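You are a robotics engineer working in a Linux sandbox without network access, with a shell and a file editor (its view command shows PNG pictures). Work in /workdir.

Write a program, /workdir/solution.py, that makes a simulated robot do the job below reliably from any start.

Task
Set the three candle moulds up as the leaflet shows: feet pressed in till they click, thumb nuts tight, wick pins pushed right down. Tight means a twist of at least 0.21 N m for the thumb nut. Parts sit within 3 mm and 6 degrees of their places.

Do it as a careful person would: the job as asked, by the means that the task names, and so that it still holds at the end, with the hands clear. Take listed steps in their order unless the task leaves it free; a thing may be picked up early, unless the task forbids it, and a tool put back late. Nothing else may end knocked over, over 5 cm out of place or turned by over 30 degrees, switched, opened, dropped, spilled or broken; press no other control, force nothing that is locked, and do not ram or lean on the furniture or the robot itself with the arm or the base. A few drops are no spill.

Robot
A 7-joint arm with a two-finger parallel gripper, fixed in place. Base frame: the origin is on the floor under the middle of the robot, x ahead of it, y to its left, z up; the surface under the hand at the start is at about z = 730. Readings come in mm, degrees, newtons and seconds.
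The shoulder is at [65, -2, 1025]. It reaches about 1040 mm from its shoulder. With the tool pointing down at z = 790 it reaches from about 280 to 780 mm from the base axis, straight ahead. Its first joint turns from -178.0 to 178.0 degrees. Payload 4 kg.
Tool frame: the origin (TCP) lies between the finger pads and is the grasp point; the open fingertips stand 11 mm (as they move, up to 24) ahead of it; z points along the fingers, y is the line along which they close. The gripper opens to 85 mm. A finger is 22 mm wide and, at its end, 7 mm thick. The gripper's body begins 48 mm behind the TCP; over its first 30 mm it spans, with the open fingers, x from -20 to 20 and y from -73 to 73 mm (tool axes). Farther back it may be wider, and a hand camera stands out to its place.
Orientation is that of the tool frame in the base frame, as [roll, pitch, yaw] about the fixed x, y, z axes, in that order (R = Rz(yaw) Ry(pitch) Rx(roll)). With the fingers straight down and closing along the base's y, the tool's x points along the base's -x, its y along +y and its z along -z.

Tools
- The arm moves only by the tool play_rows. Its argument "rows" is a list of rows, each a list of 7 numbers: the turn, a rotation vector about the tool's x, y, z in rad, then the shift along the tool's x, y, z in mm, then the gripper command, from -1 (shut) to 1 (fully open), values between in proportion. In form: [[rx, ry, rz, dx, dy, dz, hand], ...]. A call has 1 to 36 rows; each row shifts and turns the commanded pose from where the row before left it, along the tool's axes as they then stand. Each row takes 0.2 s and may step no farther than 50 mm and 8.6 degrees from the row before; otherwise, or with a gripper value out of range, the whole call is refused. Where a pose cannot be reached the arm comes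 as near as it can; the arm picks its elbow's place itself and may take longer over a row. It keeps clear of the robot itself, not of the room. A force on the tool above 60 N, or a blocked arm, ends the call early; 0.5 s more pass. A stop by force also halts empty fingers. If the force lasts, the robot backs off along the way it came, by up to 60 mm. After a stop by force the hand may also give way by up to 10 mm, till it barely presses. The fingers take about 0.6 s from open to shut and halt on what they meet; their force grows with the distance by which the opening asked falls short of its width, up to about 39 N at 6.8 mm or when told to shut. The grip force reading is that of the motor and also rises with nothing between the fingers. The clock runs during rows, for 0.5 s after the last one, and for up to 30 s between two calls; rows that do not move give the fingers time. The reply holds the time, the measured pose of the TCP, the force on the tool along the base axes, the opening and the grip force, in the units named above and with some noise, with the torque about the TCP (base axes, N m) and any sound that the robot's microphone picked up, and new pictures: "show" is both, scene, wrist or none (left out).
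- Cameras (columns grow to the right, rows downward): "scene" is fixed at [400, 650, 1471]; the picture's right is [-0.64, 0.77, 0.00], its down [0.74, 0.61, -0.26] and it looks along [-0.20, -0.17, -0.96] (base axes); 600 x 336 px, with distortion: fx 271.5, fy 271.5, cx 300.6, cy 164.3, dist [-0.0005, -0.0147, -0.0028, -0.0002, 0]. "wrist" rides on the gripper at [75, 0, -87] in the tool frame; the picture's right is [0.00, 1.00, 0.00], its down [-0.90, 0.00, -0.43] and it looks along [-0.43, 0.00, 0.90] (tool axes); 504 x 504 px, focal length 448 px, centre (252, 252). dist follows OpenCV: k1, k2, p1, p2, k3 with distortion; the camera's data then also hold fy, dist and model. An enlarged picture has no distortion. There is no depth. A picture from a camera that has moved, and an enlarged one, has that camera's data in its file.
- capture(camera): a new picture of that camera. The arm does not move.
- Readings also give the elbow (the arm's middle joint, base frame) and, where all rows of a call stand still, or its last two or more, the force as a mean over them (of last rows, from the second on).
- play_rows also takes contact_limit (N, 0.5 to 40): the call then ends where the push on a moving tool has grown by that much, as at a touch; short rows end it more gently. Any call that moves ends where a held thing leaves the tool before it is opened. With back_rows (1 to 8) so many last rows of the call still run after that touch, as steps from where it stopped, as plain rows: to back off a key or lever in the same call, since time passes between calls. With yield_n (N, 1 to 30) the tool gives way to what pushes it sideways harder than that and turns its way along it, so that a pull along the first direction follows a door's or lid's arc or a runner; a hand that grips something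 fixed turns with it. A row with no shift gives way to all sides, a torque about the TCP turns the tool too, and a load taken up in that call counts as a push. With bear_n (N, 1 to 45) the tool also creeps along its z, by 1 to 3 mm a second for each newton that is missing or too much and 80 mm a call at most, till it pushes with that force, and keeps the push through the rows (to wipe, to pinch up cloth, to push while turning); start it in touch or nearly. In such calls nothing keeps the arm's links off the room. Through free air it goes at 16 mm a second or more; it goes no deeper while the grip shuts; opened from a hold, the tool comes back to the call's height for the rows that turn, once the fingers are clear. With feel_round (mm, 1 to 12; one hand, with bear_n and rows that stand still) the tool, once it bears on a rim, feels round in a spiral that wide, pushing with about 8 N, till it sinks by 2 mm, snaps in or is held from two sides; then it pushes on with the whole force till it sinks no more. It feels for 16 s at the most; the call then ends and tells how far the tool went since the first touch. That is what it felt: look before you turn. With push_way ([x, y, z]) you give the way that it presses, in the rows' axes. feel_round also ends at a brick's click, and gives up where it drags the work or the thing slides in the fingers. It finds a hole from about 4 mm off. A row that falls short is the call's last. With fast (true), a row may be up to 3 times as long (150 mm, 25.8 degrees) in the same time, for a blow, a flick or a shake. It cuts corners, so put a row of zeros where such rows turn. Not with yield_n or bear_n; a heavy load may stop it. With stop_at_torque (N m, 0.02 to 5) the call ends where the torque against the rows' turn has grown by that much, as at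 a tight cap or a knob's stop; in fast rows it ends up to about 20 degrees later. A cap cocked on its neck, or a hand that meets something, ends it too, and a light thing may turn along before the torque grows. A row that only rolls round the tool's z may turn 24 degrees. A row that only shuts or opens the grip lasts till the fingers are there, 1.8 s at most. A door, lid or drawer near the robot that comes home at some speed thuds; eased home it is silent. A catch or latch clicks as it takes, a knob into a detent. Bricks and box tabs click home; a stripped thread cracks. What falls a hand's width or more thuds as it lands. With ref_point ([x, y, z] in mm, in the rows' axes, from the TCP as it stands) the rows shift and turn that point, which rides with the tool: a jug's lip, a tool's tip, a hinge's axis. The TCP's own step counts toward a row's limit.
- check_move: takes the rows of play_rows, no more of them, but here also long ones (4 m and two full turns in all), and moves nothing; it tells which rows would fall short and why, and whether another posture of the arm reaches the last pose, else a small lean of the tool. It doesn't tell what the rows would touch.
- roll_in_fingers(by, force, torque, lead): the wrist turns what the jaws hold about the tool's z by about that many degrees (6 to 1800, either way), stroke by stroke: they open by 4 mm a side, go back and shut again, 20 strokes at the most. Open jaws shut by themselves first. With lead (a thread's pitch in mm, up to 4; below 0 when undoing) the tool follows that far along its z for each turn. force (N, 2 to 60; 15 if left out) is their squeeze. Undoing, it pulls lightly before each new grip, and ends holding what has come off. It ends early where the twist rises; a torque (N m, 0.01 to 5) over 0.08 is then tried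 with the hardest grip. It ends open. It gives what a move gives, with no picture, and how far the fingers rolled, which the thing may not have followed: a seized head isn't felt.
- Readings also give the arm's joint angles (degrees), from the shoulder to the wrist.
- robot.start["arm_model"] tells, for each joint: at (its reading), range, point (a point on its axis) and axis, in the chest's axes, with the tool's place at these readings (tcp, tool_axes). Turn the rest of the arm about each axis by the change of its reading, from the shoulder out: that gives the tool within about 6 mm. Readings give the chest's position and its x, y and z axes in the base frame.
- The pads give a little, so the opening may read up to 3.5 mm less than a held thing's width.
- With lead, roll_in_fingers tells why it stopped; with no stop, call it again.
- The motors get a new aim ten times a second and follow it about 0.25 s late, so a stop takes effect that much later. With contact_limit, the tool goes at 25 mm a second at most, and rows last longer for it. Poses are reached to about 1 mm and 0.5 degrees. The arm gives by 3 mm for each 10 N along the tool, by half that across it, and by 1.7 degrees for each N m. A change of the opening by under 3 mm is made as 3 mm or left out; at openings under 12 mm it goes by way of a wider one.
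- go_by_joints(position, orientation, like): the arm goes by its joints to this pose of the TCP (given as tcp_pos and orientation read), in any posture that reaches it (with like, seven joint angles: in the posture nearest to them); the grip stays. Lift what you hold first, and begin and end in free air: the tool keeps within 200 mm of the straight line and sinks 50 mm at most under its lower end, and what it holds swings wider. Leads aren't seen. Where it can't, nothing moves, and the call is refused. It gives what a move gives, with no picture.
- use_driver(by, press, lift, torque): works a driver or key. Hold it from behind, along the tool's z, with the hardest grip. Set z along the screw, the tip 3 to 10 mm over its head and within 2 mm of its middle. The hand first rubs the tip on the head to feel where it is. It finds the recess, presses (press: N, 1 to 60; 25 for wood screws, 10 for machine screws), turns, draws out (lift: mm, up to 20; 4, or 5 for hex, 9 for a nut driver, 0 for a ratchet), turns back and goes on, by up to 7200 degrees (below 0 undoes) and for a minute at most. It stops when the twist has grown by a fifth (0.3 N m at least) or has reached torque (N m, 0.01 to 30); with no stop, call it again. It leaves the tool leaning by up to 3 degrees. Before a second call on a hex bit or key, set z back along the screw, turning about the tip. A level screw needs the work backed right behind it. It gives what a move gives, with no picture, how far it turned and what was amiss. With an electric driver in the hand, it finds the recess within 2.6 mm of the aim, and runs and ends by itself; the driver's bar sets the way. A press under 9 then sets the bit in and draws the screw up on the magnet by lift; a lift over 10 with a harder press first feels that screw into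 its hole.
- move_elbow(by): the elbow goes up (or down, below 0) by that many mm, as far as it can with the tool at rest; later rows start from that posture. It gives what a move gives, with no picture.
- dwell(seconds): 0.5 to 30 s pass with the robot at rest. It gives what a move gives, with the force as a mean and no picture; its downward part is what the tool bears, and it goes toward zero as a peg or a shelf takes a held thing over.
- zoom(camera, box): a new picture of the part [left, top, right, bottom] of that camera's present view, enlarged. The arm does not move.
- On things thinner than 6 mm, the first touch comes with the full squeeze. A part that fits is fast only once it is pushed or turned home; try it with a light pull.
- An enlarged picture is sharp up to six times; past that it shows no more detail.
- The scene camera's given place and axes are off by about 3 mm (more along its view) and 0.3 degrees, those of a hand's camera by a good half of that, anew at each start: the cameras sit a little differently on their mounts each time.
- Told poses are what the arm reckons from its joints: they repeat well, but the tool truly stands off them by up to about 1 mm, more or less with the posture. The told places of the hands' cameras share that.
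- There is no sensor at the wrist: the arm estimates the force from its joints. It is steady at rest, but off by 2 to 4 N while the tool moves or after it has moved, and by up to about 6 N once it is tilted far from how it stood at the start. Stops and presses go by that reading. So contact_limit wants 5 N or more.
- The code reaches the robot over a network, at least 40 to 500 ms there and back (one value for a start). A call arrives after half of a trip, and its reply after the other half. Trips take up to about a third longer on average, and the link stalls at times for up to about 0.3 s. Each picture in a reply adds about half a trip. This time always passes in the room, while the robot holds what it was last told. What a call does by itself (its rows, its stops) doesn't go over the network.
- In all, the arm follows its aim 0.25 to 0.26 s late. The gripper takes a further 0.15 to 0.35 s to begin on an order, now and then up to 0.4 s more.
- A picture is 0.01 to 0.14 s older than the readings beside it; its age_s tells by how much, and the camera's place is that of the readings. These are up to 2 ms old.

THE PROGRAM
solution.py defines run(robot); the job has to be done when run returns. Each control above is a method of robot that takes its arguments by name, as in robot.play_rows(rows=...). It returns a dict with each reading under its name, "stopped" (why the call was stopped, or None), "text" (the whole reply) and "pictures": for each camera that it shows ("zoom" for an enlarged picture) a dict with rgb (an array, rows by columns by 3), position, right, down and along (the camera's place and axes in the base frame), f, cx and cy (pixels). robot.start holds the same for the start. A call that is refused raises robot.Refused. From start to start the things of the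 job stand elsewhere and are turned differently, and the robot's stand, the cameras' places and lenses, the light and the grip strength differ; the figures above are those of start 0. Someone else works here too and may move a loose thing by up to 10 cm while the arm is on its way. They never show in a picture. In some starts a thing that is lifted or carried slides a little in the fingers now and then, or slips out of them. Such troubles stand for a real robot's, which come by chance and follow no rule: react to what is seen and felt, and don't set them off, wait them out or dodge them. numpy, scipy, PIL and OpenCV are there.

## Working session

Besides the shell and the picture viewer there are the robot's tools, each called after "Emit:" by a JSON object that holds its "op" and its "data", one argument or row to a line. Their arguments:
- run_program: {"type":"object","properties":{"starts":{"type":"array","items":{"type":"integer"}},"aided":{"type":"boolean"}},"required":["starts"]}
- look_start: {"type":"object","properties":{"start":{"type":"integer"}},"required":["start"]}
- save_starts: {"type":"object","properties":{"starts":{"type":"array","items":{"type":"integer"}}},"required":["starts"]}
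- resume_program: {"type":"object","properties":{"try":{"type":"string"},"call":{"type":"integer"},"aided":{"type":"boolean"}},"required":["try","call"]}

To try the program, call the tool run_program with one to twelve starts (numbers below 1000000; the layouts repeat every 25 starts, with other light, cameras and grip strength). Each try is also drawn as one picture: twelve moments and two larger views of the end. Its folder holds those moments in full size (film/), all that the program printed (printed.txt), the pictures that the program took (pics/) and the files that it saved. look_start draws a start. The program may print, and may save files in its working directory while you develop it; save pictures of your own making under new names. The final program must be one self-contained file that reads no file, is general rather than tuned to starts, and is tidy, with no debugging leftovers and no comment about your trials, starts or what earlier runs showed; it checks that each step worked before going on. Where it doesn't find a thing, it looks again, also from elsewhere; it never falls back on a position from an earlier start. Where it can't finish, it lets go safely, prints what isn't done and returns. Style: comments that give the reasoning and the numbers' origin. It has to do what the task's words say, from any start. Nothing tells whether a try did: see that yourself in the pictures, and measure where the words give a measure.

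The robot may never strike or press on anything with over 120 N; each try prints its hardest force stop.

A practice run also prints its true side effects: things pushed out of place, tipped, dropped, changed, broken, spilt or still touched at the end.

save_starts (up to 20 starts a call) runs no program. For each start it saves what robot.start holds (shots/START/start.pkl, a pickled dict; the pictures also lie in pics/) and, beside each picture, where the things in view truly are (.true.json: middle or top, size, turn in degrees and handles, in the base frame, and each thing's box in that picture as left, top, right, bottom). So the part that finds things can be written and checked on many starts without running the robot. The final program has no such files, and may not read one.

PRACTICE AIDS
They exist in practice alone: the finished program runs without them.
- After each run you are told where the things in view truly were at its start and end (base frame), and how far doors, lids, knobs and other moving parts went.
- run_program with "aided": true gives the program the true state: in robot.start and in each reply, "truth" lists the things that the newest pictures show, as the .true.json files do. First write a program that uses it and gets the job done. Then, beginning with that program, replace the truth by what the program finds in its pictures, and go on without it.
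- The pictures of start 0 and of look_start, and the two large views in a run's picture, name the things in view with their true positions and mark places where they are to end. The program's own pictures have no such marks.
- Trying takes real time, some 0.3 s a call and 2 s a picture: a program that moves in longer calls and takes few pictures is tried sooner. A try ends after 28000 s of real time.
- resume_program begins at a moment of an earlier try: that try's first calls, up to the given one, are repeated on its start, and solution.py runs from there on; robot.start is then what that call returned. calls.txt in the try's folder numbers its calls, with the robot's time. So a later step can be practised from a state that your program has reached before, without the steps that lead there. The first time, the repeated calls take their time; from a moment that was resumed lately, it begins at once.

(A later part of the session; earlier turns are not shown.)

```bash
cd /workdir && ls && wc -l src/*.py && cat src/f_job.py
```

```text
dev
pics
runs
shots
solution.py
src
start0
survey.py
tmp
  247 src/a_shapes.py
  201 src/b_vision.py
  218 src/c_arm.py
  314 src/d_scene.py
  293 src/e_search.py
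  580 src/f_job.py
 1853 total


# ------------------------------------------------------------------------------------------------
# The job
# ------------------------------------------------------------------------------------------------

TIGHT = 0.35    # N m. The task asks for 0.21, and a reading of the twist may be off by 0.12
NUT_BITE = 6.5  # the fingertips stay this far above a nut's underside: on its rim, not its collar


class Job:
    def __init__(self, robot):
        self.arm, self.scene = Arm(robot), Scene()
        self.held = self.in_hand = None     # the part in the fingers, and its pose in the tool
        self.origin = None                  # where that part lay
        self.tight = False
        # Going round the board the same way each time would wind the arm's first joint to its stop.
        self.way_round = itertools.cycle((1, -1))

    # Moving and looking -------------------------------------------------------------------------

    def check(self):
        """Raises Trouble if the last move was stopped, or has lost the part."""
        if self.held and self.arm.width < self.held.width - 6:
            raise Trouble(f"the {self.held.name} slipped out")
        if self.arm.stopped:
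            raise Trouble(self.arm.stopped)

    def travel(self, goal):
        arm = self.arm
        load = self.held and (self.in_hand, self.held.box)
        arm.follow(Room(self.scene, self.held).route(arm.tool, arm.roll, goal, arm.width, load))
        self.check()
        if distance(arm.tool, goal) > 10 or turn_between(arm.tool, goal) > 5:
            raise FellShort("the arm fell short")

    def look_down(self, point):
        self.travel(overview(point))
        return self.arm.look()

    def look_twice(self, point):
        """Two views from above, 170 mm apart, so that they tell heights as well."""
        aside = 85 * unit(np.cross(UP, point - SHOULDER))
        return [self.look_down(point + way * aside) for way in (-1, 1)]

    def behind_others(self, views, part):
        """The views, told what may hide this part in them."""
        for view in views:
            view.cover = np.r_[view.hand, self.scene.faces(part)]
        return views

    # Finding things -----------------------------------------------------------------------------

    def find_plate(self, leads):
        """Looks at these points in turn till the plate shows, then makes sure from right above."""
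        scene = self.scene
        for point in leads:
            for needed, half in ((0.38, 230), (0.6, 40)):
                views = [self.look_down(point)]
                merit, plate = find_flat(scene.assembly, views, grid(pose([*point[:2], BOARD_Z]),
                                                                    half, 6), range(0, 180, 4))
                if merit < needed:
                    break
                point = plate[:3, 3]
            else:
                return scene.move_plate(plate)
        raise Trouble("the base plate is not to be seen")

    def survey(self):
        """Views of the board and 130 mm round it, in which each spot shows at least twice."""
        path = [(x, -150) for x in (-300, -100, 110, 320)] + [(x, 140) for x in (320, 110, -100, -300)]
        return [self.look_down(apply(self.scene.plate, [x, y, 0]))
                for x, y in path[::next(self.way_round)]]

    def take_stock(self):
        """Finds the plate, the board, every part and the other things, and calibrates the camera."""
        arm, scene = self.arm, self.scene
        arm.shift(max(CLEAR_Z - arm.tool[2, 3], 0) * UP)
        ahead = heading(arm.tool[:3, 3] - SHOULDER)
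        self.find_plate([SHOULDER + turn(2, angle) @ [570, 0, 0] for angle in
                         sorted(range(-90, 120, 26), key=lambda angle: abs(angle - ahead))])
        views = self.survey()
        middle, close = scene.plate[:3, 3], []
        for twist in (135, 45, -45, -135):      # the fingertips pass 25 mm over the posts
            self.travel(pose(middle + (POST_TOP + 36) * UP,
                             turn(2, heading(middle - SHOULDER) + twist) @ DOWN))
            close.append(arm.look())
        # End for end, only the plate's outer seats differ. All these views together settle that.
        fits = []
        for yaw in (0, 180):
            mount, plate = calibrate(views, close, scene.plate @ pose(axes=turn(2, yaw)))
            fits.append((agreement(PLATE, plate, views + close)[0], mount, plate))
        share, arm.mount, plate = max(fits, key=first)
        if share < 0.7:     # it is nearly 0.9 when all is well
            raise Trouble("the views of the base plate don't agree")
        scene.plate = levelled(plate, BOARD_Z)
        for view in views:
            view.camera = view.told @ arm.mount

        yaw = heading(plate[:3, 0])
        merit, board = find_flat(BOARD, views, grid(levelled(plate, TABLE_Z), 110, 5),
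                                 yaw + np.arange(-12, 12.1, 1))
        if merit < 0.4:
            raise Trouble("the board is not to be seen")
        if board[:3, 1] @ (middle - SHOULDER) < 0:      # the holder is on the far side
            board = board @ pose(axes=turn(2, 180))
        scene.board, scene.holder = board, board @ pose(HOLDER_PLACE)
        points = grid(board, BOARD_HALF + 30, 10)
        scene.grey = usual_tint(views, points[scene.ground(points, -8) > TABLE_Z])
        scene.table_tint = usual_tint(views, points[scene.ground(points, 8) == TABLE_Z])
        self.find_parts(scene.parts, views)
        scene.clutter = find_clutter(views, scene)

    def find_parts(self, parts, views):
        """Finds these parts in a survey. The plain ones come first, and then can't mislead."""
        scene, unsure = self.scene, []
        spots = grid(scene.board @ pose([0, 40, 0]), BOARD_HALF + [160, 95], 4)
        for part in sorted(parts, key=lambda part: (part.tint is None, -part.sides)):
            fits = find_part(part, self.behind_others(views, part), scene, spots, scene.haunts(part))
            if fits and fits[0][0] >= SURE:
                part.T = fits[0][1]
            else:
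                unsure.append((part, [apply(T, part.hold) for _, T in fits]))
        for part, leads in unsure:
            others = cKDTree(scene.faces().mean(axis=1))
            leads = [point for i, point in enumerate(leads) if others.query(point)[0] > 22
                     and all(np.linalg.norm(point - earlier) > 50 for earlier in leads[:i])]
            self.find_near(part, leads[:4], 50)

    def find_near(self, part, points, half):
        """Looks closer round each of these points, till the part is found. Returns the merit."""
        best = LIKELY, None
        for point in points:
            views = self.behind_others(self.look_twice(point), part)
            best = max([best] + find_part(part, views, self.scene, grid(pose(point), half, 4),
                                          self.scene.haunts(part)), key=first)
            if best[0] >= SURE:
                break
        merit, part.T = best
        return merit

    def find_again(self, part, point):
        """A part has been moved, has slipped, or wasn't where it seemed to be."""
        if point is None or self.find_near(part, [point], 140) < GOOD:
            self.find_parts([part], self.survey())
        if part.T is None:
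            raise Trouble(f"the {part.name} is not to be seen")

    def measure_plate(self, views):
        """The plate is loose and creeps when it is touched, so it is measured before each use."""
        scene = self.scene
        share, plate = refit(scene.assembly, scene.plate, views,
                             lambda: [climb(scene.assembly, scene.plate, views, (0, 0, 0), [2])],
                             0.6, (3, 3, 0.5, 0.01, 0.01, 2))
        if share < 0.45:
            raise PlateMoved("the base plate has moved")
        # A slight error in the camera's height is kept in the pose, as it holds for the parts too.
        scene.move_plate(levelled(plate, np.clip(plate[2, 3], BOARD_Z - 1.5, BOARD_Z + 1.5)))

    def measure_held(self, views):
        """A part turns to the pads as they shut, and may slide between them on the way."""
        arm, part = self.arm, self.held
        expected = arm.tool @ self.in_hand
        along, closing = expected[:3, 2], arm.tool[:3, 1]
        aside = unit(np.cross(closing, along))
        axes = np.c_[aside, np.cross(along, aside), along]
        # One camera hardly tells how far off a thin pin is; but a pin only slides along itself.
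        thin = part.kind == "pin"
        doubt = (0.5 if thin else 3, 0.5, 3, 1, 5, 0.01 if part.sides == ROUND else 3)

        def others():
            slides = itertools.product([0] if thin else [0, -4, 4], [0], range(-12, 7, 3))
            return ([shifted(expected, axes @ slide) for slide in slides]
                    + ([] if thin else [climb(part.shape, expected, views, part.hold)]))

        share, T = refit(part.shape, expected, views, others, 0.8, doubt, axes=axes, about=part.hold)
        if share < 0.4:
            raise Trouble(f"the {part.name} doesn't show in the fingers")
        self.in_hand = inverse(arm.tool) @ part.like(T, arm.tool @ self.in_hand)
        for view in views:
            view.cover = np.r_[view.hand, apply(T, part.shape.faces)]

    # Taking and setting down --------------------------------------------------------------------

    def choose(self, part):
        """A grasp for the part, and the poses to set it down in first, if that is better or needed."""
        room = Room(self.scene, part)
        rise = part.entry - part.rest + 20
        taking, setting, T, grasp = room.plan(part, self.scene.places(part), rise, True)
        cost, spots = taking + setting, None
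        if cost > USUAL_COST[part.kind] + 5 + 10 * part.moves:
            for tilt in TILTS[part.kind]:
                free = room.free_spots(part, tilt)
                staged = room.plan(part, free, 20, False)
                if staged[0] + USUAL_COST[part.kind] + 4 < cost and staged[1] < np.inf:
                    cost, T, grasp, spots = 0, *staged[2:], free
                if cost < np.inf:
                    break
        if cost == np.inf:
            raise Trouble(f"there is no room to take the {part.name}")
        part.T = T
        return grasp, spots

    def take(self, part):
        """Picks a part up. Returns the poses to stand it in, or None if it can go to its place."""
        arm, scene = self.arm, self.scene
        needed = 0.5
        for _ in range(5):
            grasp, spots = self.choose(part)
            part.failed.append(part.T @ grasp.T)
            arm.grip(grasp.width + PLAY)
            self.travel(backed(part.T @ grasp.T, GATE))
            merit, T = measure(part, part.T, self.behind_others([arm.look()], part), scene)
            if merit < needed:
                before = apply(part.T, part.hold)
                self.find_again(part, before)
                if np.linalg.norm(apply(part.T, part.hold) - before) < 3:
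                    needed = 0.3    # it is there, but shows badly from so near
                part.failed.pop()
                continue
            part.T = part.like(T, part.T)
            goal = part.T @ grasp.T
            if (distance(backed(goal, GATE), arm.tool) < 15
                    and Room(scene, part).cost(goal, grasp.width, LIFT) < np.inf):
                break
            part.failed.pop()
        else:
            raise Trouble(f"the {part.name} can't be made out")
        for by in (35, 22):
            arm.line(backed(goal, by))
        if not arm.line(goal, contact_limit=10):
            arm.shift((goal[:3, 3] - arm.tool[:3, 3]) * 0.7)
        elif distance(arm.tool, goal) < 3:      # the fingertips have met the board a little early
            arm.shift(2.5 * UP)
        self.check()
        arm.grip(0)
        if not -4.5 < arm.width - grasp.width < 3 and not -4.5 < arm.width - part.width < 3:
            raise Trouble(f"the fingers didn't get the {part.name}")
        self.held, self.in_hand, self.origin = part, inverse(grasp.T), part.T
        arm.sounds.clear()
        arm.shift(LIFT * UP, step=10)
        self.check()
        part.failed.pop()
        return spots

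    def hover(self, spots, rise):
        """Carries the held part to this height over the handiest of these poses, and returns that."""
        G = inverse(self.in_hand)
        room = Room(self.scene, self.held)
        spot = room.best_spot(G, max(self.arm.width, self.held.width), spots, rise - 12)[1]
        if spot is None:
            raise Trouble(f"there is no room to set the {self.held.name} down")
        self.travel(from_course(within_stretch(to_course(shifted(spot, rise * UP) @ G), LONGEST - 4)))
        return spot

    def let_go(self):
        arm, part = self.arm, self.held
        part.T, self.held = arm.tool @ self.in_hand, None
        arm.grip(max(arm.width, part.width) + PLAY)
        arm.retreat(GATE)

    def set_down(self, spots):
        """Sets the held part down in the handiest of these poses."""
        arm = self.arm
        spot = self.hover(spots, LIFT)
        self.measure_held([arm.look()])
        arm.line(shifted(spot, LIFT * UP) @ inverse(self.in_hand))
        arm.line(shifted(spot, 5 * UP) @ inverse(self.in_hand), contact_limit=12)
        self.check()
        arm.shift(-9 * UP, step=2, contact_limit=5)
        self.held.moves += 1
        self.let_go()

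    def put_aside(self):
        """Sets the held part on a free spot or back where it lay, if there is room for that."""
        part = self.held
        with suppress(Trouble):
            self.set_down(Room(self.scene, part).free_spots(part, TILTS[part.kind][0]) + [self.origin])

    # Fitting parts ------------------------------------------------------------------------------

    def sight(self):
        """Measures the held part and its place in one picture, so that the camera's errors cancel.

        Returns the frame in which the place is given. A pin's hole is small, and is in the bridge,
        which has play on the posts; so it is measured itself, in an enlarged picture as well.
        """
        arm, scene = self.arm, self.scene
        views = [arm.look()]
        if self.held.kind == "pin":
            views.append(arm.look(apply(arm.tool @ self.in_hand, -4 * UP)))
        self.measure_held(views)
        self.measure_plate(views[:1])
        if self.held.kind != "pin":
            return scene.plate
        bridge, = scene.of_kind("bridge")
        bridge.T = fit(BRIDGE, bridge.T, views, (1, 1, 0.3, 0.01, 0.01, 1))
        return bridge.like(bridge.T, scene.plate) @ inverse(bridge.place)

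    def put_in(self, part):
        """Lowers the held part into its place, as far as it goes with a light push, and lets go."""
        arm, scene = self.arm, self.scene
        spot = self.hover(scene.places(part), part.entry - part.rest + 32)
        place = inverse(scene.plate) @ shifted(spot, -part.rest * UP)
        # A pin that is held may jam at its foot's hole; let go there, it finds its own way in.
        enough = 25 if part.kind == "pin" else part.rest + 2
        for _ in range(4):
            for heights in ((24, 18, 13), (10, 7, 4.5, 2)):
                goal = self.sight() @ place @ inverse(self.in_hand)
                arm.glide(shifted(goal, part.entry * UP), heights)
                self.check()
            # The arm gives by 3 mm for each 10 N, so the moves aim well below the place.
            aim = self.lowest(goal) if part.kind == "foot" else -10
            for limit in (6, 14):
                arm.shift((goal[2, 3] + aim - arm.tool[2, 3]) * UP, step=2, contact_limit=limit)
                height = arm.tool[2, 3] - goal[2, 3]
                if not enough < height < part.entry - 1:
                    break
            if height <= enough and arm.width > part.width - 6:
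                return self.let_go()
            arm.shift((part.entry + 30 - height) * UP, step=10)
            self.check()
        raise Trouble(f"the {part.name} doesn't go in")

    def lowest(self, goal):
        """How far above goal the hand has to stop, to keep 3 mm from a seat's rim and the posts."""
        room, boxes = Room(self.scene, self.held), hand_boxes(self.arm.width)
        return next((height for height in np.arange(0, self.held.rest, 0.5)
                     if min(room.gaps(shifted(goal, height * UP), boxes)) >= 3), self.held.rest)

    def inspect(self, part):
        """Measures a part on the plate from where the hand is. Returns its height over its place."""
        scene = self.scene
        scene.mark(part, False)
        view = self.arm.look()
        view.cover = np.r_[view.hand, apply(part.T, part.shape.faces)]
        try:
            self.measure_plate([view])
        finally:
            scene.mark(part, part.fast)
        place = scene.plate @ part.place
        # It may have stayed where it was let go, or have dropped from there.
        guesses = [pose([*place[:2, 3], z], part.T[:3, :3])
                   for z in np.arange(max(part.T[2, 3], place[2, 3]), place[2, 3] - 1.5, -2.5)]
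        share, T = refit(part.shape, guesses[0], self.behind_others([view], part), lambda: guesses[1:],
                         1, (1, 1, 3, 2, 2, 0.01 if part.sides == ROUND else 8))
        if share < 0.45 or not scene.accept(part, T):
            raise Trouble(f"the {part.name} doesn't sit in its place")
        return T[2, 3] - place[2, 3]

    def press(self, part, opening, forces):
        """Presses on a part's top with the fingertips, harder each time, till it clicks.

        Returns how far above its place the part was felt to stand.
        """
        arm, scene = self.arm, self.scene
        above = part.T[2, 3] - (scene.plate @ part.place)[2, 3]
        arm.grip(opening)
        G = pose((part.shape.high[2] + fingertip(opening)) * UP, DOWN)
        spots = [shifted(part.T @ spin, -above * UP) for spin in part.turns]
        spot = Room(scene, part).best_spot(G, max(opening - PLAY, 0), spots, above + 10)[1]
        if spot is None:
            raise Trouble(f"there is no room to press the {part.name}")
        goal = spot @ G
        self.travel(shifted(goal, (above + 22) * UP))
        arm.glide(goal, above + np.array([14, 9, 5]))
        for force in forces:
            arm.shift((goal[2, 3] - 5 - force - arm.tool[2, 3]) * UP, step=2, contact_limit=force)
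            if "snap" in arm.sounds:
                break
        height = arm.tool[2, 3] - goal[2, 3]
        part.T = shifted(part.T, (max(height, 0) - above) * UP)
        arm.retreat(50)
        arm.grip(part.width + PLAY)
        return height

    def install(self, part):
        """One try at getting a part from where it lies into its place."""
        for _ in range(6):
            spots = self.take(part)
            if spots is None:
                break
            self.set_down(spots)
        else:
            raise Trouble(f"the {part.name} doesn't stand up")
        self.put_in(part)
        self.inspect(part)

    def seat(self, part):
        """Presses a foot in till it clicks, or a pin right down, or runs a nut down its thread."""
        arm, scene = self.arm, self.scene
        if part.kind == "foot":
            # It clicks at about 20 N. The fingertips stand on its top ring, 12 mm from its axis.
            for _ in range(3):
                if not part.fast and "snap" not in arm.sounds:
                    self.press(part, 24, (15, 25, 33))
                part.fast = part.fast or "snap" in arm.sounds
                arm.sounds.clear()
                self.inspect(part)
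                if part.fast:
                    return
            raise Trouble(f"the {part.name} doesn't click")
        if part.kind == "pin":
            # The pads give by about 1 mm. A pin that isn't felt at all is not in its hole.
            if not any(-2.5 < self.press(part, 0, (force,)) < 1 for force in (12, 25)):
                scene.mark(part, False)
                raise Trouble("the wick pin doesn't go right down")
            scene.mark(part, True)
        if part.kind == "nut":
            self.run_down(part)

    # The thumb nuts -----------------------------------------------------------------------------

    def over_nut(self, nut):
        """Brings the open hand upright over a nut on its post. Returns the gap under the nut."""
        arm = self.arm
        twist = heading(nut.T[:3, 3] - SHOULDER)
        goal = pose(nut.T[:3, 3] + (NUT_BITE + fingertip(nut.width) + 20) * UP, turn(2, twist) @ DOWN)
        arm.grip(nut.width + PLAY + 6)
        if np.linalg.norm((goal - arm.tool)[:2, 3]) < 5:
            arm.shift(goal[:3, 3] - arm.tool[:3, 3])
        self.travel(goal)
        return self.inspect(nut)

    def reach_nut(self, nut):
        """Lowers the fingers round the nut under them, facing two of its twelve sides."""
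        yaw = heading(self.arm.tool[:3, 0])
        yaw += (heading(nut.T[:3, 0]) - yaw + 15) % 30 - 15
        middle = apply(self.scene.plate @ nut.place, (nut.gap + NUT_BITE + fingertip(nut.width)) * UP)
        self.arm.glide(pose(middle, turn(2, yaw) @ DOWN), (14, 9, 4, 0))
        self.check()
        nut.fast = True

    def leave_nut(self, nut, angle):
        """Opens the fingers, and takes note of how far the nut was turned."""
        self.arm.grip(nut.width + PLAY)
        down = angle / 360 * THREAD_LEAD
        nut.gap, nut.T = nut.gap - down, nut.T @ pose(-down * UP, turn(2, -angle))

    def run_down(self, nut):
        """Runs a nut down till it all but touches the bridge.

        Counted turns give the gap to 0.1 mm. A picture is only good to 1 mm, but shows whether the
        nut has followed the fingers.
        """
        for _ in range(8):
            seen = self.over_nut(nut)
            if abs(seen - nut.gap) > 1.6:
                nut.gap = seen - 0.5    # better to stop too soon
            if nut.gap < 0.25:
                return
            self.reach_nut(nut)
            self.leave_nut(nut, self.arm.spin_nut(min((nut.gap - 0.1) / THREAD_LEAD * 360, 750)))
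        raise Trouble("the thumb nut doesn't run down its thread")

    def wrench(self, nut):
        """Turns a nut on by a twelfth of a turn, with the hardest grip. Returns if it is tight.

        That shows in the twist, or in the fingers being forced apart over its corners, which takes
        about 0.45 N m.
        """
        arm = self.arm
        self.over_nut(nut)
        self.reach_nut(nut)
        idle = arm.twist
        arm.grip(0)
        width = arm.width
        for angle in (10, 20, 30):
            arm.line(arm.tool @ pose(THREAD_LEAD / 36 * UP, turn(2, 10)))
            tight = arm.twist - idle > TIGHT or arm.width > width + 0.6
            if tight or arm.stopped:
                break
        self.leave_nut(nut, angle)
        return tight

    def tighten(self):
        """Tightens the nuts by turns, till each has twice been found tight.

        They have to go down evenly. The bridge is a lever on the outer tubes: a nut that is ahead
        lifts the far end nine times as much, and then tips its tube and foot out of their seat.
        """
        nuts = self.scene.of_kind("nut")
        for _ in range(30):
            nut = min(nuts, key=lambda nut: (nut.firm, -nut.gap))
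            if nut.firm == 2:
                return
            nut.firm += self.wrench(nut)
        raise Trouble("a thumb nut doesn't get tight")

    # The whole ----------------------------------------------------------------------------------

    def recover(self, part, trouble):
        """Gets the hand free and empty after a mishap, and finds out where things are now."""
        arm, scene = self.arm, self.scene
        where = None if part.T is None else apply(part.T, part.hold)
        if self.held:
            arm.grip(0)
            if arm.width < part.width - 6:
                self.held, where = None, arm.tool[:3, 3]
        if not self.held:
            arm.grip(max(arm.width, part.width + PLAY))
            if arm.tool[2, 3] < 950:
                arm.retreat(40)
        if isinstance(trouble, FellShort):
            arm.shift(max(CLEAR_Z - arm.tool[2, 3], 0) * UP)
            if arm.tool[2, 3] > 980:    # on that way the tool may sink by 50 mm
                arm.untangle()
        if isinstance(trouble, PlateMoved):
            self.find_plate([scene.plate[:3, 3]] * 2)
        if self.held and part.kind != "pin":    # a fresh grip may help; a pin is best just kept
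            self.put_aside()
        elif not self.held and not part.placed:
            self.find_again(part, where)
            scene.accept(part, part.T)

    def attend_to(self, part, step):
        """Does a step, and tries again after mishaps. Returns whether it got done."""
        for _ in range(4):
            try:
                step()
                return True
            except (Trouble, self.arm.robot.Refused) as trouble:
                print(f"Trouble: {trouble}.")
                with suppress(Trouble, self.arm.robot.Refused):
                    self.recover(part, trouble)
        return False

    def finish(self, part):
        if self.held:
            self.put_in(part)
            self.inspect(part)
        elif not part.placed:
            if part.T is None:
                self.find_again(part, None)
            self.install(part)
        self.seat(part)

    def work(self):
        """Goes through the leaflet's steps, each only once the one before is complete."""
        scene = self.scene
        try:
            self.take_stock()
        except Trouble as trouble:
            print(f"Trouble: {trouble}.")
            self.take_stock()
        for kind in ("foot", "tube", "bridge", "nut", "pin"):
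            parts = scene.of_kind(kind)
            for part in 2 * parts:      # one that can't be got at may be free once the others are gone
                if not part.done and self.held in (None, part):
                    part.done = self.attend_to(part, partial(self.finish, part))
            if not all(part.done for part in parts):
                return
            if kind == "nut":
                self.tight = self.attend_to(parts[0], self.tighten)
                if not self.tight:
                    return

    def withdraw(self):
        """Sets down what the hand still holds, and raises it well above everything."""
        arm = self.arm
        if self.held:
            self.put_aside()
        if self.held:
            arm.shift((TABLE_Z - arm.tool[2, 3]) * UP, step=5, contact_limit=5)
            self.let_go()
        arm.follow(steps_between(to_course(arm.tool, arm.roll), within_stretch(to_course(
            shifted(arm.tool, max(CLEAR_Z - arm.tool[2, 3], 0) * UP), arm.roll))))


def run(robot):
    job = Job(robot)
    try:
        job.work()
    except (Trouble, robot.Refused) as trouble:
        print(f"Trouble: {trouble}.")
    with suppress(robot.Refused):
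        job.withdraw()
    left = [f"fit the {part.name}" for part in job.scene.parts if not part.done]
    left += [] if job.tight else ["tighten the thumb nuts"]
    print(f"Not done: {', '.join(left)}." if left else "The moulds are set up.")
```

```bash
cd /workdir && cat src/c_arm.py
```

```text
# ------------------------------------------------------------------------------------------------
# The arm and the hand
# ------------------------------------------------------------------------------------------------

# From robot.start["arm_model"]. The arm is straight at 735 mm; its wrist bends by 117 degrees and
# rolls by 175 at the most. The limits here leave room for small corrections.
SHOULDER = np.array([60.0, 0.0, 1025.0])
UPPER_ARM, FOREARM, WRIST_TO_TCP = 420.8, 314.4, 309.5
SHORTEST, LONGEST, BEND_LIMIT, TWIST_LIMIT = 250.0, 732.0, 113.0, 155.0
LEAN_LIMIT = 58.0       # leaning farther from upright, the hand's body would come down on things
WIDE_OPEN = 85.0
CLEAR_Z = 1070.0        # above everything: the leaflet's top is at 1000
CAMERA = pose((75, 0, -87), turn(2, 90) @ turn(0, -25.5))   # in the tool, as the manual gives it


class Trouble(Exception):
    """A step did not go as it should."""


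class FellShort(Trouble):
    """The arm didn't get to a pose that should be in its reach."""


class PlateMoved(Trouble):
    """The base plate isn't where it was."""


def fingertip(opening):
    """How far the fingertips stand ahead of the TCP. The fingers swing on links 57.5 mm long."""
    return np.sqrt(57.5 ** 2 - (opening / 2 - 5.5) ** 2) - 33


def hand_boxes(opening):
    """Boxes round the hand in tool axes, as x, y and z ranges, measured in pictures of it."""
    tip, y = fingertip(opening), opening / 2
    finger = [[(-11, 11), (y, y + 7.5), (tip - 38, tip)],           # pad
              [(-8, 8), (y + 7, y + 15), (tip - 38, tip - 7)],      # its backing
              [(-16, 16), (y - 3, y + 31), (tip - 56, tip - 36)],   # knuckle
              [(-20, 20), (0, max(y + 31, 66)), (-98, tip - 56)]]   # links
    other = [[x, (-far, -near), z] for x, (near, far), z in finger]
    body = [[(-20, 20), (-40, 40), (-98, -48)],                     # palm
            [(-38, 38), (-38, 38), (-300, -95)],                    # motor and wrist
            [(-55, -37), (-17, 17), (-120, -84)],                   # box on the motor's back
            [(62, 98), (-17, 17), (-116, -82)],                     # camera
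            [(38, 64), (-10, 10), (-126, -103)],                    # its bracket
            [(37, 82), (-47, 47), (-162, -135)]]                    # housing on the wrist
    return np.array(finger + other + body, float)


def box_corners(boxes):
    return np.stack([boxes[:, [0, 1, 2], pick] for pick in itertools.product((0, 1), repeat=3)], 1)


def box_faces(boxes):
    sides = [[0, 1, 3, 2], [4, 6, 7, 5], [0, 4, 5, 1], [2, 3, 7, 6], [0, 2, 6, 4], [1, 5, 7, 3]]
    return box_corners(boxes)[:, sides].reshape(-1, 4, 3)


def to_course(T, roll=0.0):
    """A pose as the wrist's place, the tool's lean, and its twist against the arm's heading.

    The twist is about the last joint's angle, and is given within half a turn of roll. Straight
    lines in these numbers stay in reach and don't wind that joint past its stop.
    """
    wrist, lean = T[:3, 3] - WRIST_TO_TCP * T[:3, 2], swing(-UP, T[:3, 2])
    twist = heading(lean.T @ T[:3, 0]) - heading(wrist - SHOULDER)
    return np.r_[wrist, cv2.Rodrigues(lean)[0].ravel()[:2], roll + wrap(twist - roll)]


def from_course(course):
    R = (cv2.Rodrigues(np.r_[course[3:5], 0])[0]
         @ turn(2, course[5] + heading(course[:3] - SHOULDER)) @ DOWN)
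    return pose(course[:3] + WRIST_TO_TCP * R[:, 2], R)


def strain(T):
    """How awkward a pose is for the arm with its elbow up; infinite if it is out of reach."""
    if -T[2, 2] < np.cos(np.radians(LEAN_LIMIT)):
        return np.inf
    course = to_course(T)
    out, twist, lean = course[:3] - SHOULDER, abs(course[5]), angle_between(T[:3, 2], -UP)
    stretch = np.linalg.norm(out)
    if not SHORTEST < stretch < LONGEST or twist > TWIST_LIMIT:
        return np.inf
    droop = np.arccos((stretch ** 2 + FOREARM ** 2 - UPPER_ARM ** 2) / (2 * stretch * FOREARM))
    bend = angle_between(turn(np.cross(UP, out), np.degrees(droop)) @ out, T[:3, 2])
    if bend > BEND_LIMIT:
        return np.inf
    return (max(stretch - 705, 0) / 4 + max(290 - stretch, 0) / 10 + max(twist - 100, 0) / 25
            + max(bend - 102, 0) / 5 + (lean / 25) ** 2)


def within_stretch(course, stretch=720.0):
    """The course point, drawn in toward the robot if the arm would be too short for it."""
    out = course[:3] - SHOULDER
    share = np.sqrt(stretch ** 2 - out[2] ** 2) / np.hypot(*out[:2])
    return np.r_[SHOULDER[:2] + out[:2] * min(share, 1), course[2:]]


def steps_between(a, b, step=36.0):
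    """Poses from course point a to b, at most this many mm and 7.5 degrees apart."""
    for count in itertools.count(1):
        poses = [from_course(a + (b - a) * t) for t in np.linspace(0, 1, count + 1)]
        if all(np.linalg.norm(A[:3, 3] - B[:3, 3]) <= step and turn_between(A, B) <= 7.5
               for A, B in itertools.pairwise(poses)):
            return poses[1:]


def overview(point):
    """The tool's pose from which the camera looks down on a point, 430 mm away and above all things.

    The point shows a little above the picture's middle, clear of the fingers. The camera looks
    straight down at 550 mm from the shoulder, and inward or outward elsewhere, as the arm allows.
    """
    out = point[:2] - SHOULDER[:2]
    pitch = np.clip(25.5 + (np.linalg.norm(out) - 550) / 25, 12, 42)
    R = turn(2, heading(out)) @ DOWN @ turn(1, pitch)
    T = pose(np.r_[point[:2], TABLE_Z + 30] - R @ apply(CAMERA, [0, -40, 430]), R)
    return from_course(within_stretch(to_course(T)))


class Arm:
    """The robot's controls in terms of poses. Every move is reckoned from the measured pose."""

    def __init__(self, robot):
        self.robot = robot
        self.opening = WIDE_OPEN
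        self.mount = np.eye(4)      # how the camera truly sits against its told place
        self.offset = np.eye(4)     # from the tool's told pose to the one that the camera's implies
        self.sounds = []
        self.read(robot.start)

    def read(self, reply):
        axes = Rotation.from_euler("xyz", reply["orientation"], degrees=True).as_matrix()
        self.told = pose(reply["tcp_pos"], axes)
        self.tool = self.told @ self.offset
        self.sounds += re.findall("snap|click|pop|thud|crack", str(reply.get("heard")))
        self.width, self.roll = reply["gripper_width"], reply["joint angles"][6]
        self.twist, self.stopped = reply["moment"][2], reply["stopped"]
        return self.stopped

    def follow(self, poses, **options):
        """Plays a row to each pose. Returns why the arm stopped early, if it did."""
        rows = []
        for A, B in itertools.pairwise([self.tool] + poses):
            step = inverse(A) @ B
            rows.append([*map(float, Rotation.from_matrix(step[:3, :3]).as_rotvec()),
                         *map(float, step[:3, 3]), float(self.opening / WIDE_OPEN * 2 - 1)])
        for start in range(0, len(rows), 36):
            if self.read(self.robot.play_rows(rows=rows[start:start + 36], **options)):
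                break
        return self.stopped

    def line(self, goal, step=20.0, **options):
        """Moves straight to a nearby pose, this many mm a row."""
        shift = goal[:3, 3] - self.tool[:3, 3]
        spin = Rotation.from_matrix(goal[:3, :3] @ self.tool[:3, :3].T).as_rotvec()
        count = int(max(np.linalg.norm(shift) / step, np.degrees(np.linalg.norm(spin)) / 6)) + 1
        poses = [pose(self.tool[:3, 3] + shift * t, cv2.Rodrigues(spin * t)[0] @ self.tool[:3, :3])
                 for t in np.arange(1, count + 1) / count]
        return self.follow(poses, **options)

    def shift(self, by, **options):
        return self.line(shifted(self.tool, by), **options)

    def glide(self, goal, heights):
        """Comes down on a pose through these heights above it.

        The joints' friction leaves each move about 0.5 mm off, partly by chance. Making up only
        part of the miss in each step evens that out, where making up all of it would swing.
        """
        self.line(shifted(goal, heights[0] * UP))
        for height in heights[1:]:
            self.shift((goal[:3, 3] - self.tool[:3, 3]) * [0.6, 0.6, 1] + height * UP)

    def retreat(self, by):
        """Draws the open hand back. The robot may take that for the loss of a part, and stop once."""
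        goal = backed(self.tool, by)
        if self.line(goal):
            self.line(goal)

    def untangle(self):
        """The elbow may swing aside till the wrist meets its stops. This brings it up again."""
        ahead = float(heading(self.tool[:3, 3] - SHOULDER))
        place = SHOULDER + turn(2, ahead) @ [420, 0, CLEAR_Z - SHOULDER[2]]
        self.read(self.robot.go_by_joints(position=place.tolist(), orientation=[180, 0, ahead],
                                          like=[ahead, 15, 0, 90, 0, 75, 0]))

    def grip(self, opening):
        self.opening = float(np.clip(opening, 0, WIDE_OPEN))
        self.follow([self.tool])

    def spin_nut(self, by):
        """Turns a free-running nut with a light grip. Returns how far the fingers went."""
        reply = self.robot.roll_in_fingers(by=float(by), torque=0.08, lead=THREAD_LEAD)
        self.read(reply)
        return reply["fingers rolled"]

    def look(self, at=None):
        """A view from the hand's camera, or one enlarged four times round this point."""
        if at is None:
            picture = self.robot.capture(camera="wrist")["pictures"]["wrist"]
        else:
            x, y, z = apply(inverse(self.tool @ CAMERA), at)
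            corner = np.clip(np.array([x, y]) / z * 448 + 252 - 63, 0, 504 - 126).astype(int)
            box = [*corner.tolist(), *(corner + 126).tolist()]
            picture = self.robot.zoom(camera="wrist", box=box)["pictures"]["zoom"]
        view = View(picture)
        view.camera = view.told @ self.mount
        # The told poses of tool and camera differ by up to 1 mm, by the posture. Things are
        # measured from the camera's, so the tool's is brought into line with that.
        if at is None:
            self.tool = view.told @ inverse(CAMERA)
            self.offset = inverse(self.told) @ self.tool
        view.hand = view.cover = apply(self.tool, box_faces(hand_boxes(self.width)[:8]))
        return view
```

```bash
cd /workdir && ls runs | tail -20; cat dev/build.sh; cat dev/hooks.py; cat dev/faults.py
```

```text
028_start116
028_start117
028_start121
028_start123
028_start124
029_start110
029_start116
029_start117
029_start119
029_start121
029_start123
029_start124
029_start129
029_start132
029_start136
029_start137
029_start140
030_start115
031_start129
032_start129
#!/bin/bash
# dev/build.sh [extra files]  -> solution.py
cd /workdir; cat src/*.py "$@" > solution.py; python -c "compile(open('solution.py').read(),'s','exec')"


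# ---- dev hooks ----
import pickle, time, traceback
np.set_printoptions(precision=2, suppress=True, linewidth=200)
STD = ('clock','tcp_pos','orientation','wrist_force','moment','gripper_width','grip_force','joint angles','elbow','chest position','chest axes')
def draw(v, items, k=1):
    im = cv2.resize(v.rgb, None, fx=k, fy=k, interpolation=cv2.INTER_CUBIC)
    for sh, T in items:
        for p in outline(sh, T, v)[1]:
            cv2.circle(im, tuple(np.round(((p + .5) * k - .5) * 16).astype(int)), 10, (255, 0, 255), -1, cv2.LINE_AA, 4)
    return im
_n = [0]; _J = [None]; _T0 = time.time()
def show(tag, v, items=()):
    _n[0] += 1
    cv2.imwrite(f'v{_n[0]:03d}_{tag}.jpg', draw(v, items)[..., ::-1]); return f'[v{_n[0]}]'
def ps(T):
    return None if T is None else f"{T[:3,3].round(1)} y{heading(T[:3,0]):.1f} t{angle_between(T[:3,2],UP):.1f}"
def log(*a):
    r = _J[0].arm.robot
    with open('log.txt', 'a') as f: print(f'{r.n:4d} {r.t:6.0f}', *a, file=f)
class Spy:
    def __init__(s, robot): s.r = robot; s.start = robot.start; s.Refused = robot.Refused; s.n = 0; s.t = 0; s.truth = {}
    def __getattr__(s, name):
        def call(**kw):
            r = getattr(s.r, name)(**kw); s.n += 1; s.t = r.get('clock', s.t)
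            extra = [l[:150] for l in r['text'].split('\n') if l.split(':')[0] not in STD and "joints allow" not in l and not l.startswith(("mean force", "picture", "truth")) and l.strip()]
            if 'tcp_pos' in r and (extra or name == 'roll_in_fingers'):
                log('     *', name, {k: (round(v, 2) if isinstance(v, float) else v) for k, v in kw.items() if k != 'rows'}, r['tcp_pos'], 'F', r['wrist_force'], 'w', r['gripper_width'], extra)
            if 'tcp_pos' in r:
                with open('arm.txt', 'a') as f: print(s.n, name, len(kw.get('rows', [])), r['clock'], r['tcp_pos'], r['orientation'], r['wrist_force'], r['moment'], r['gripper_width'], r['joint angles'], r['stopped'], file=f)
            return r
        return call
def _wrap(cls, name, after=None, before=None):
    old = getattr(cls, name)
    def new(self, *a, **k):
        if before: before(self, *a)
        r = old(self, *a, **k)
        if after: after(self, r, *a)
        return r
    setattr(cls, name, new)
_V = []
def _looked(arm, v, *a):
    _V.append(v); del _V[:-2]
_wrap(Arm, 'look', _looked)
_measure, _find_part, _find_flat = measure, find_part, find_flat
_in = [0]
def measure(part, T, views, scene):
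    m, A = _measure(part, T, views, scene)
    if not _in[0]: log('  gate', part.name, round(m, 2), 'moved', (apply(A, part.hold) - apply(T, part.hold)).round(1), 'tilt', round(angle_between(A[:3, 2], UP), 1), show('gate', views[0], [(part.shape, A)]))
    return m, A
def find_part(part, views, scene, spots, guesses):
    _in[0] = 1; t = time.time(); F = _find_part(part, views, scene, spots, guesses); _in[0] = 0
    log('  find', part.name, len(views), [(round(float(m), 2), apply(T, part.shape.middle).round().astype(int).tolist(), round(angle_between(T[:3, 2], UP))) for m, T in F[:1 if F and F[0][0] > SURE else 4]], f'{time.time()-t:.0f}s', [show('near', v, [(part.shape, F[0][1])] if F else []) for v in views] if len(views) < 3 else '')
    return F
def find_flat(shape, views, spots, yaws):
    m, T = _find_flat(shape, views, spots, yaws); log('  flat', round(m, 2), ps(T)); return m, T
def _dump(j, tag):
    sc = j.scene
    pickle.dump(dict(n=j.arm.robot.n, mount=j.arm.mount, offset=j.arm.offset, opening=j.arm.opening, sounds=j.arm.sounds, plate=sc.plate, board=sc.board, grey=sc.grey, table_tint=sc.table_tint, clutter=sc.clutter.astype(np.float32), parts=[(p.T, p.placed) for p in sc.parts], done=[p.done for p in sc.parts], more=[(p.gap, p.fast) for p in sc.parts], tight=j.tight), open(f'state_{j.arm.robot.n:04d}_{tag}.pkl', 'wb'))
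def _saved(j, views):
    pickle.dump([(v.rgb, v.f, v.centre, v.told, v.hand) for v in views], open(f'views_{j.arm.robot.n:04d}.pkl', 'wb'))
_wrap(Job, 'survey', _saved)
_wrap(Job, 'take_stock', lambda j, r: log('stock', 'mount', j.arm.mount[:3, 3], ps(j.scene.plate), len(j.scene.clutter)))
_wrap(Job, 'attend_to', None, lambda j, p, s: (_dump(j, p.kind), log('==', p.name, ps(p.T), f'real {time.time()-_T0:.0f}s')))
_wrap(Job, 'choose', lambda j, r, p: log('  grasp', tuple(map(float, r[0].style)), 'staged' if r[1] else 'direct', 'lean', round(angle_between((p.T @ r[0].T)[:3, 2], -UP))))
_wrap(Job, 'take', lambda j, r, p: log('  took', j.arm.width))
_wrap(Job, 'recover', None, lambda j, p, t: log('!! TROUBLE', repr(t), ' < '.join(f'{f.name}:{f.lineno}' for f in traceback.extract_tb(t.__traceback__)[::-1] if f.name != 'new')))
_mh = Job.measure_held
def _held(j, views):
    was = j.in_hand
    try: _mh(j, views)
    finally:
        T = j.arm.tool @ j.in_hand; covers = [v.cover for v in views]
        for v in views: v.cover = v.hand
        log('  held', np.round(agreement(j.held.shape, T, views), 2), 'slid', (apply(j.in_hand, j.held.hold) - apply(was, j.held.hold)).round(1), round(turn_between(was, j.in_hand), 1), [show('held', v, [(j.held.shape, T)]) for v in views])
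        for v, c in zip(views, covers): v.cover = c
Job.measure_held = _held
_mp = Job.measure_plate
def _plate(j, views):
    was = j.scene.plate
    try: _mp(j, views)
    finally:
        a = agreement(j.scene.assembly, j.scene.plate, views)
        if a[0] < .62 or distance(was, j.scene.plate) > 1.2: log('  plate', np.round(a, 2), 'moved', (j.scene.plate - was)[:3, 3].round(1), show('plate', views[0], [(j.scene.assembly, j.scene.plate)]))
Job.measure_plate = _plate
_ins = Job.inspect
_rf = refit; _R = [None]
def refit(shape, T, views, *a, **k):
    r = _rf(shape, T, views, *a, **k); _R[0] = r; return r
def _inspect(j, p):
    r = None
    try:
        r = _ins(j, p); return r
    finally:
        a, T = _R[0]; log('  inspect', r if r is None else round(r, 2), np.round(a, 2), ps(inverse(j.scene.plate @ p.place) @ T), show('inspect', _V[-1], [(p.shape, T)]))
_wrap(Job, 'press', lambda j, r, *a: log('  pressed', round(r, 2)))
Job.inspect = _inspect
_wrap(Arm, 'glide', lambda a, r, g, h: h[-1] < 3 and log('  glide miss', (a.tool - g)[:3, 3].round(2), round(turn_between(a.tool, g), 2)))
_init = Job.__init__
def _new(j, robot):
    _J[0] = j; _init(j, Spy(robot))
Job.__init__ = _new
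_wrap(Job, 'leave_nut', None, lambda j, n, a: log('  turned', a, 'total', round((THREAD_RUN - n.gap) * 288 + a), 'twist', j.arm.twist, 'w', j.arm.width))
_wrap(Job, 'wrench', lambda j, r, n: log('  wrench', j.scene.parts.index(n), r))

# ---- dev: drops parts on purpose, to practise the recovery ----
_rng = [None]; _todo = {}
_take = Job.take
def _dropping(j, part):
    if _rng[0] is None:
        _rng[0] = g = np.random.default_rng(int(abs(j.arm.mount[0, 3]) * 1e6))
        for kind, p in DROPS.items():
            if g.random() < p: ps_ = j.scene.of_kind(kind); _todo[id(ps_[g.integers(len(ps_))])] = 1
    spots = _take(j, part); g = _rng[0]; a = j.arm
    if _todo.pop(id(part), 0):
        a.shift(g.uniform(0, 110) * UP)
        if part.kind != 'pin':
            a.line(turned(a.tool, turn([*g.normal(size=2), 0], g.uniform(0, 35)), a.tool[:3, 3]))
        else:
            a.shift(np.r_[g.normal(size=2) * 2, 0])
        log('## DROP', part.name, ps(a.tool @ j.in_hand))
        a.grip(a.width + 12); a.grip(0); j.check()
    return spots
Job.take = _dropping
DROPS = dict(foot=1, tube=.6, bridge=.4, nut=1, pin=1)
```

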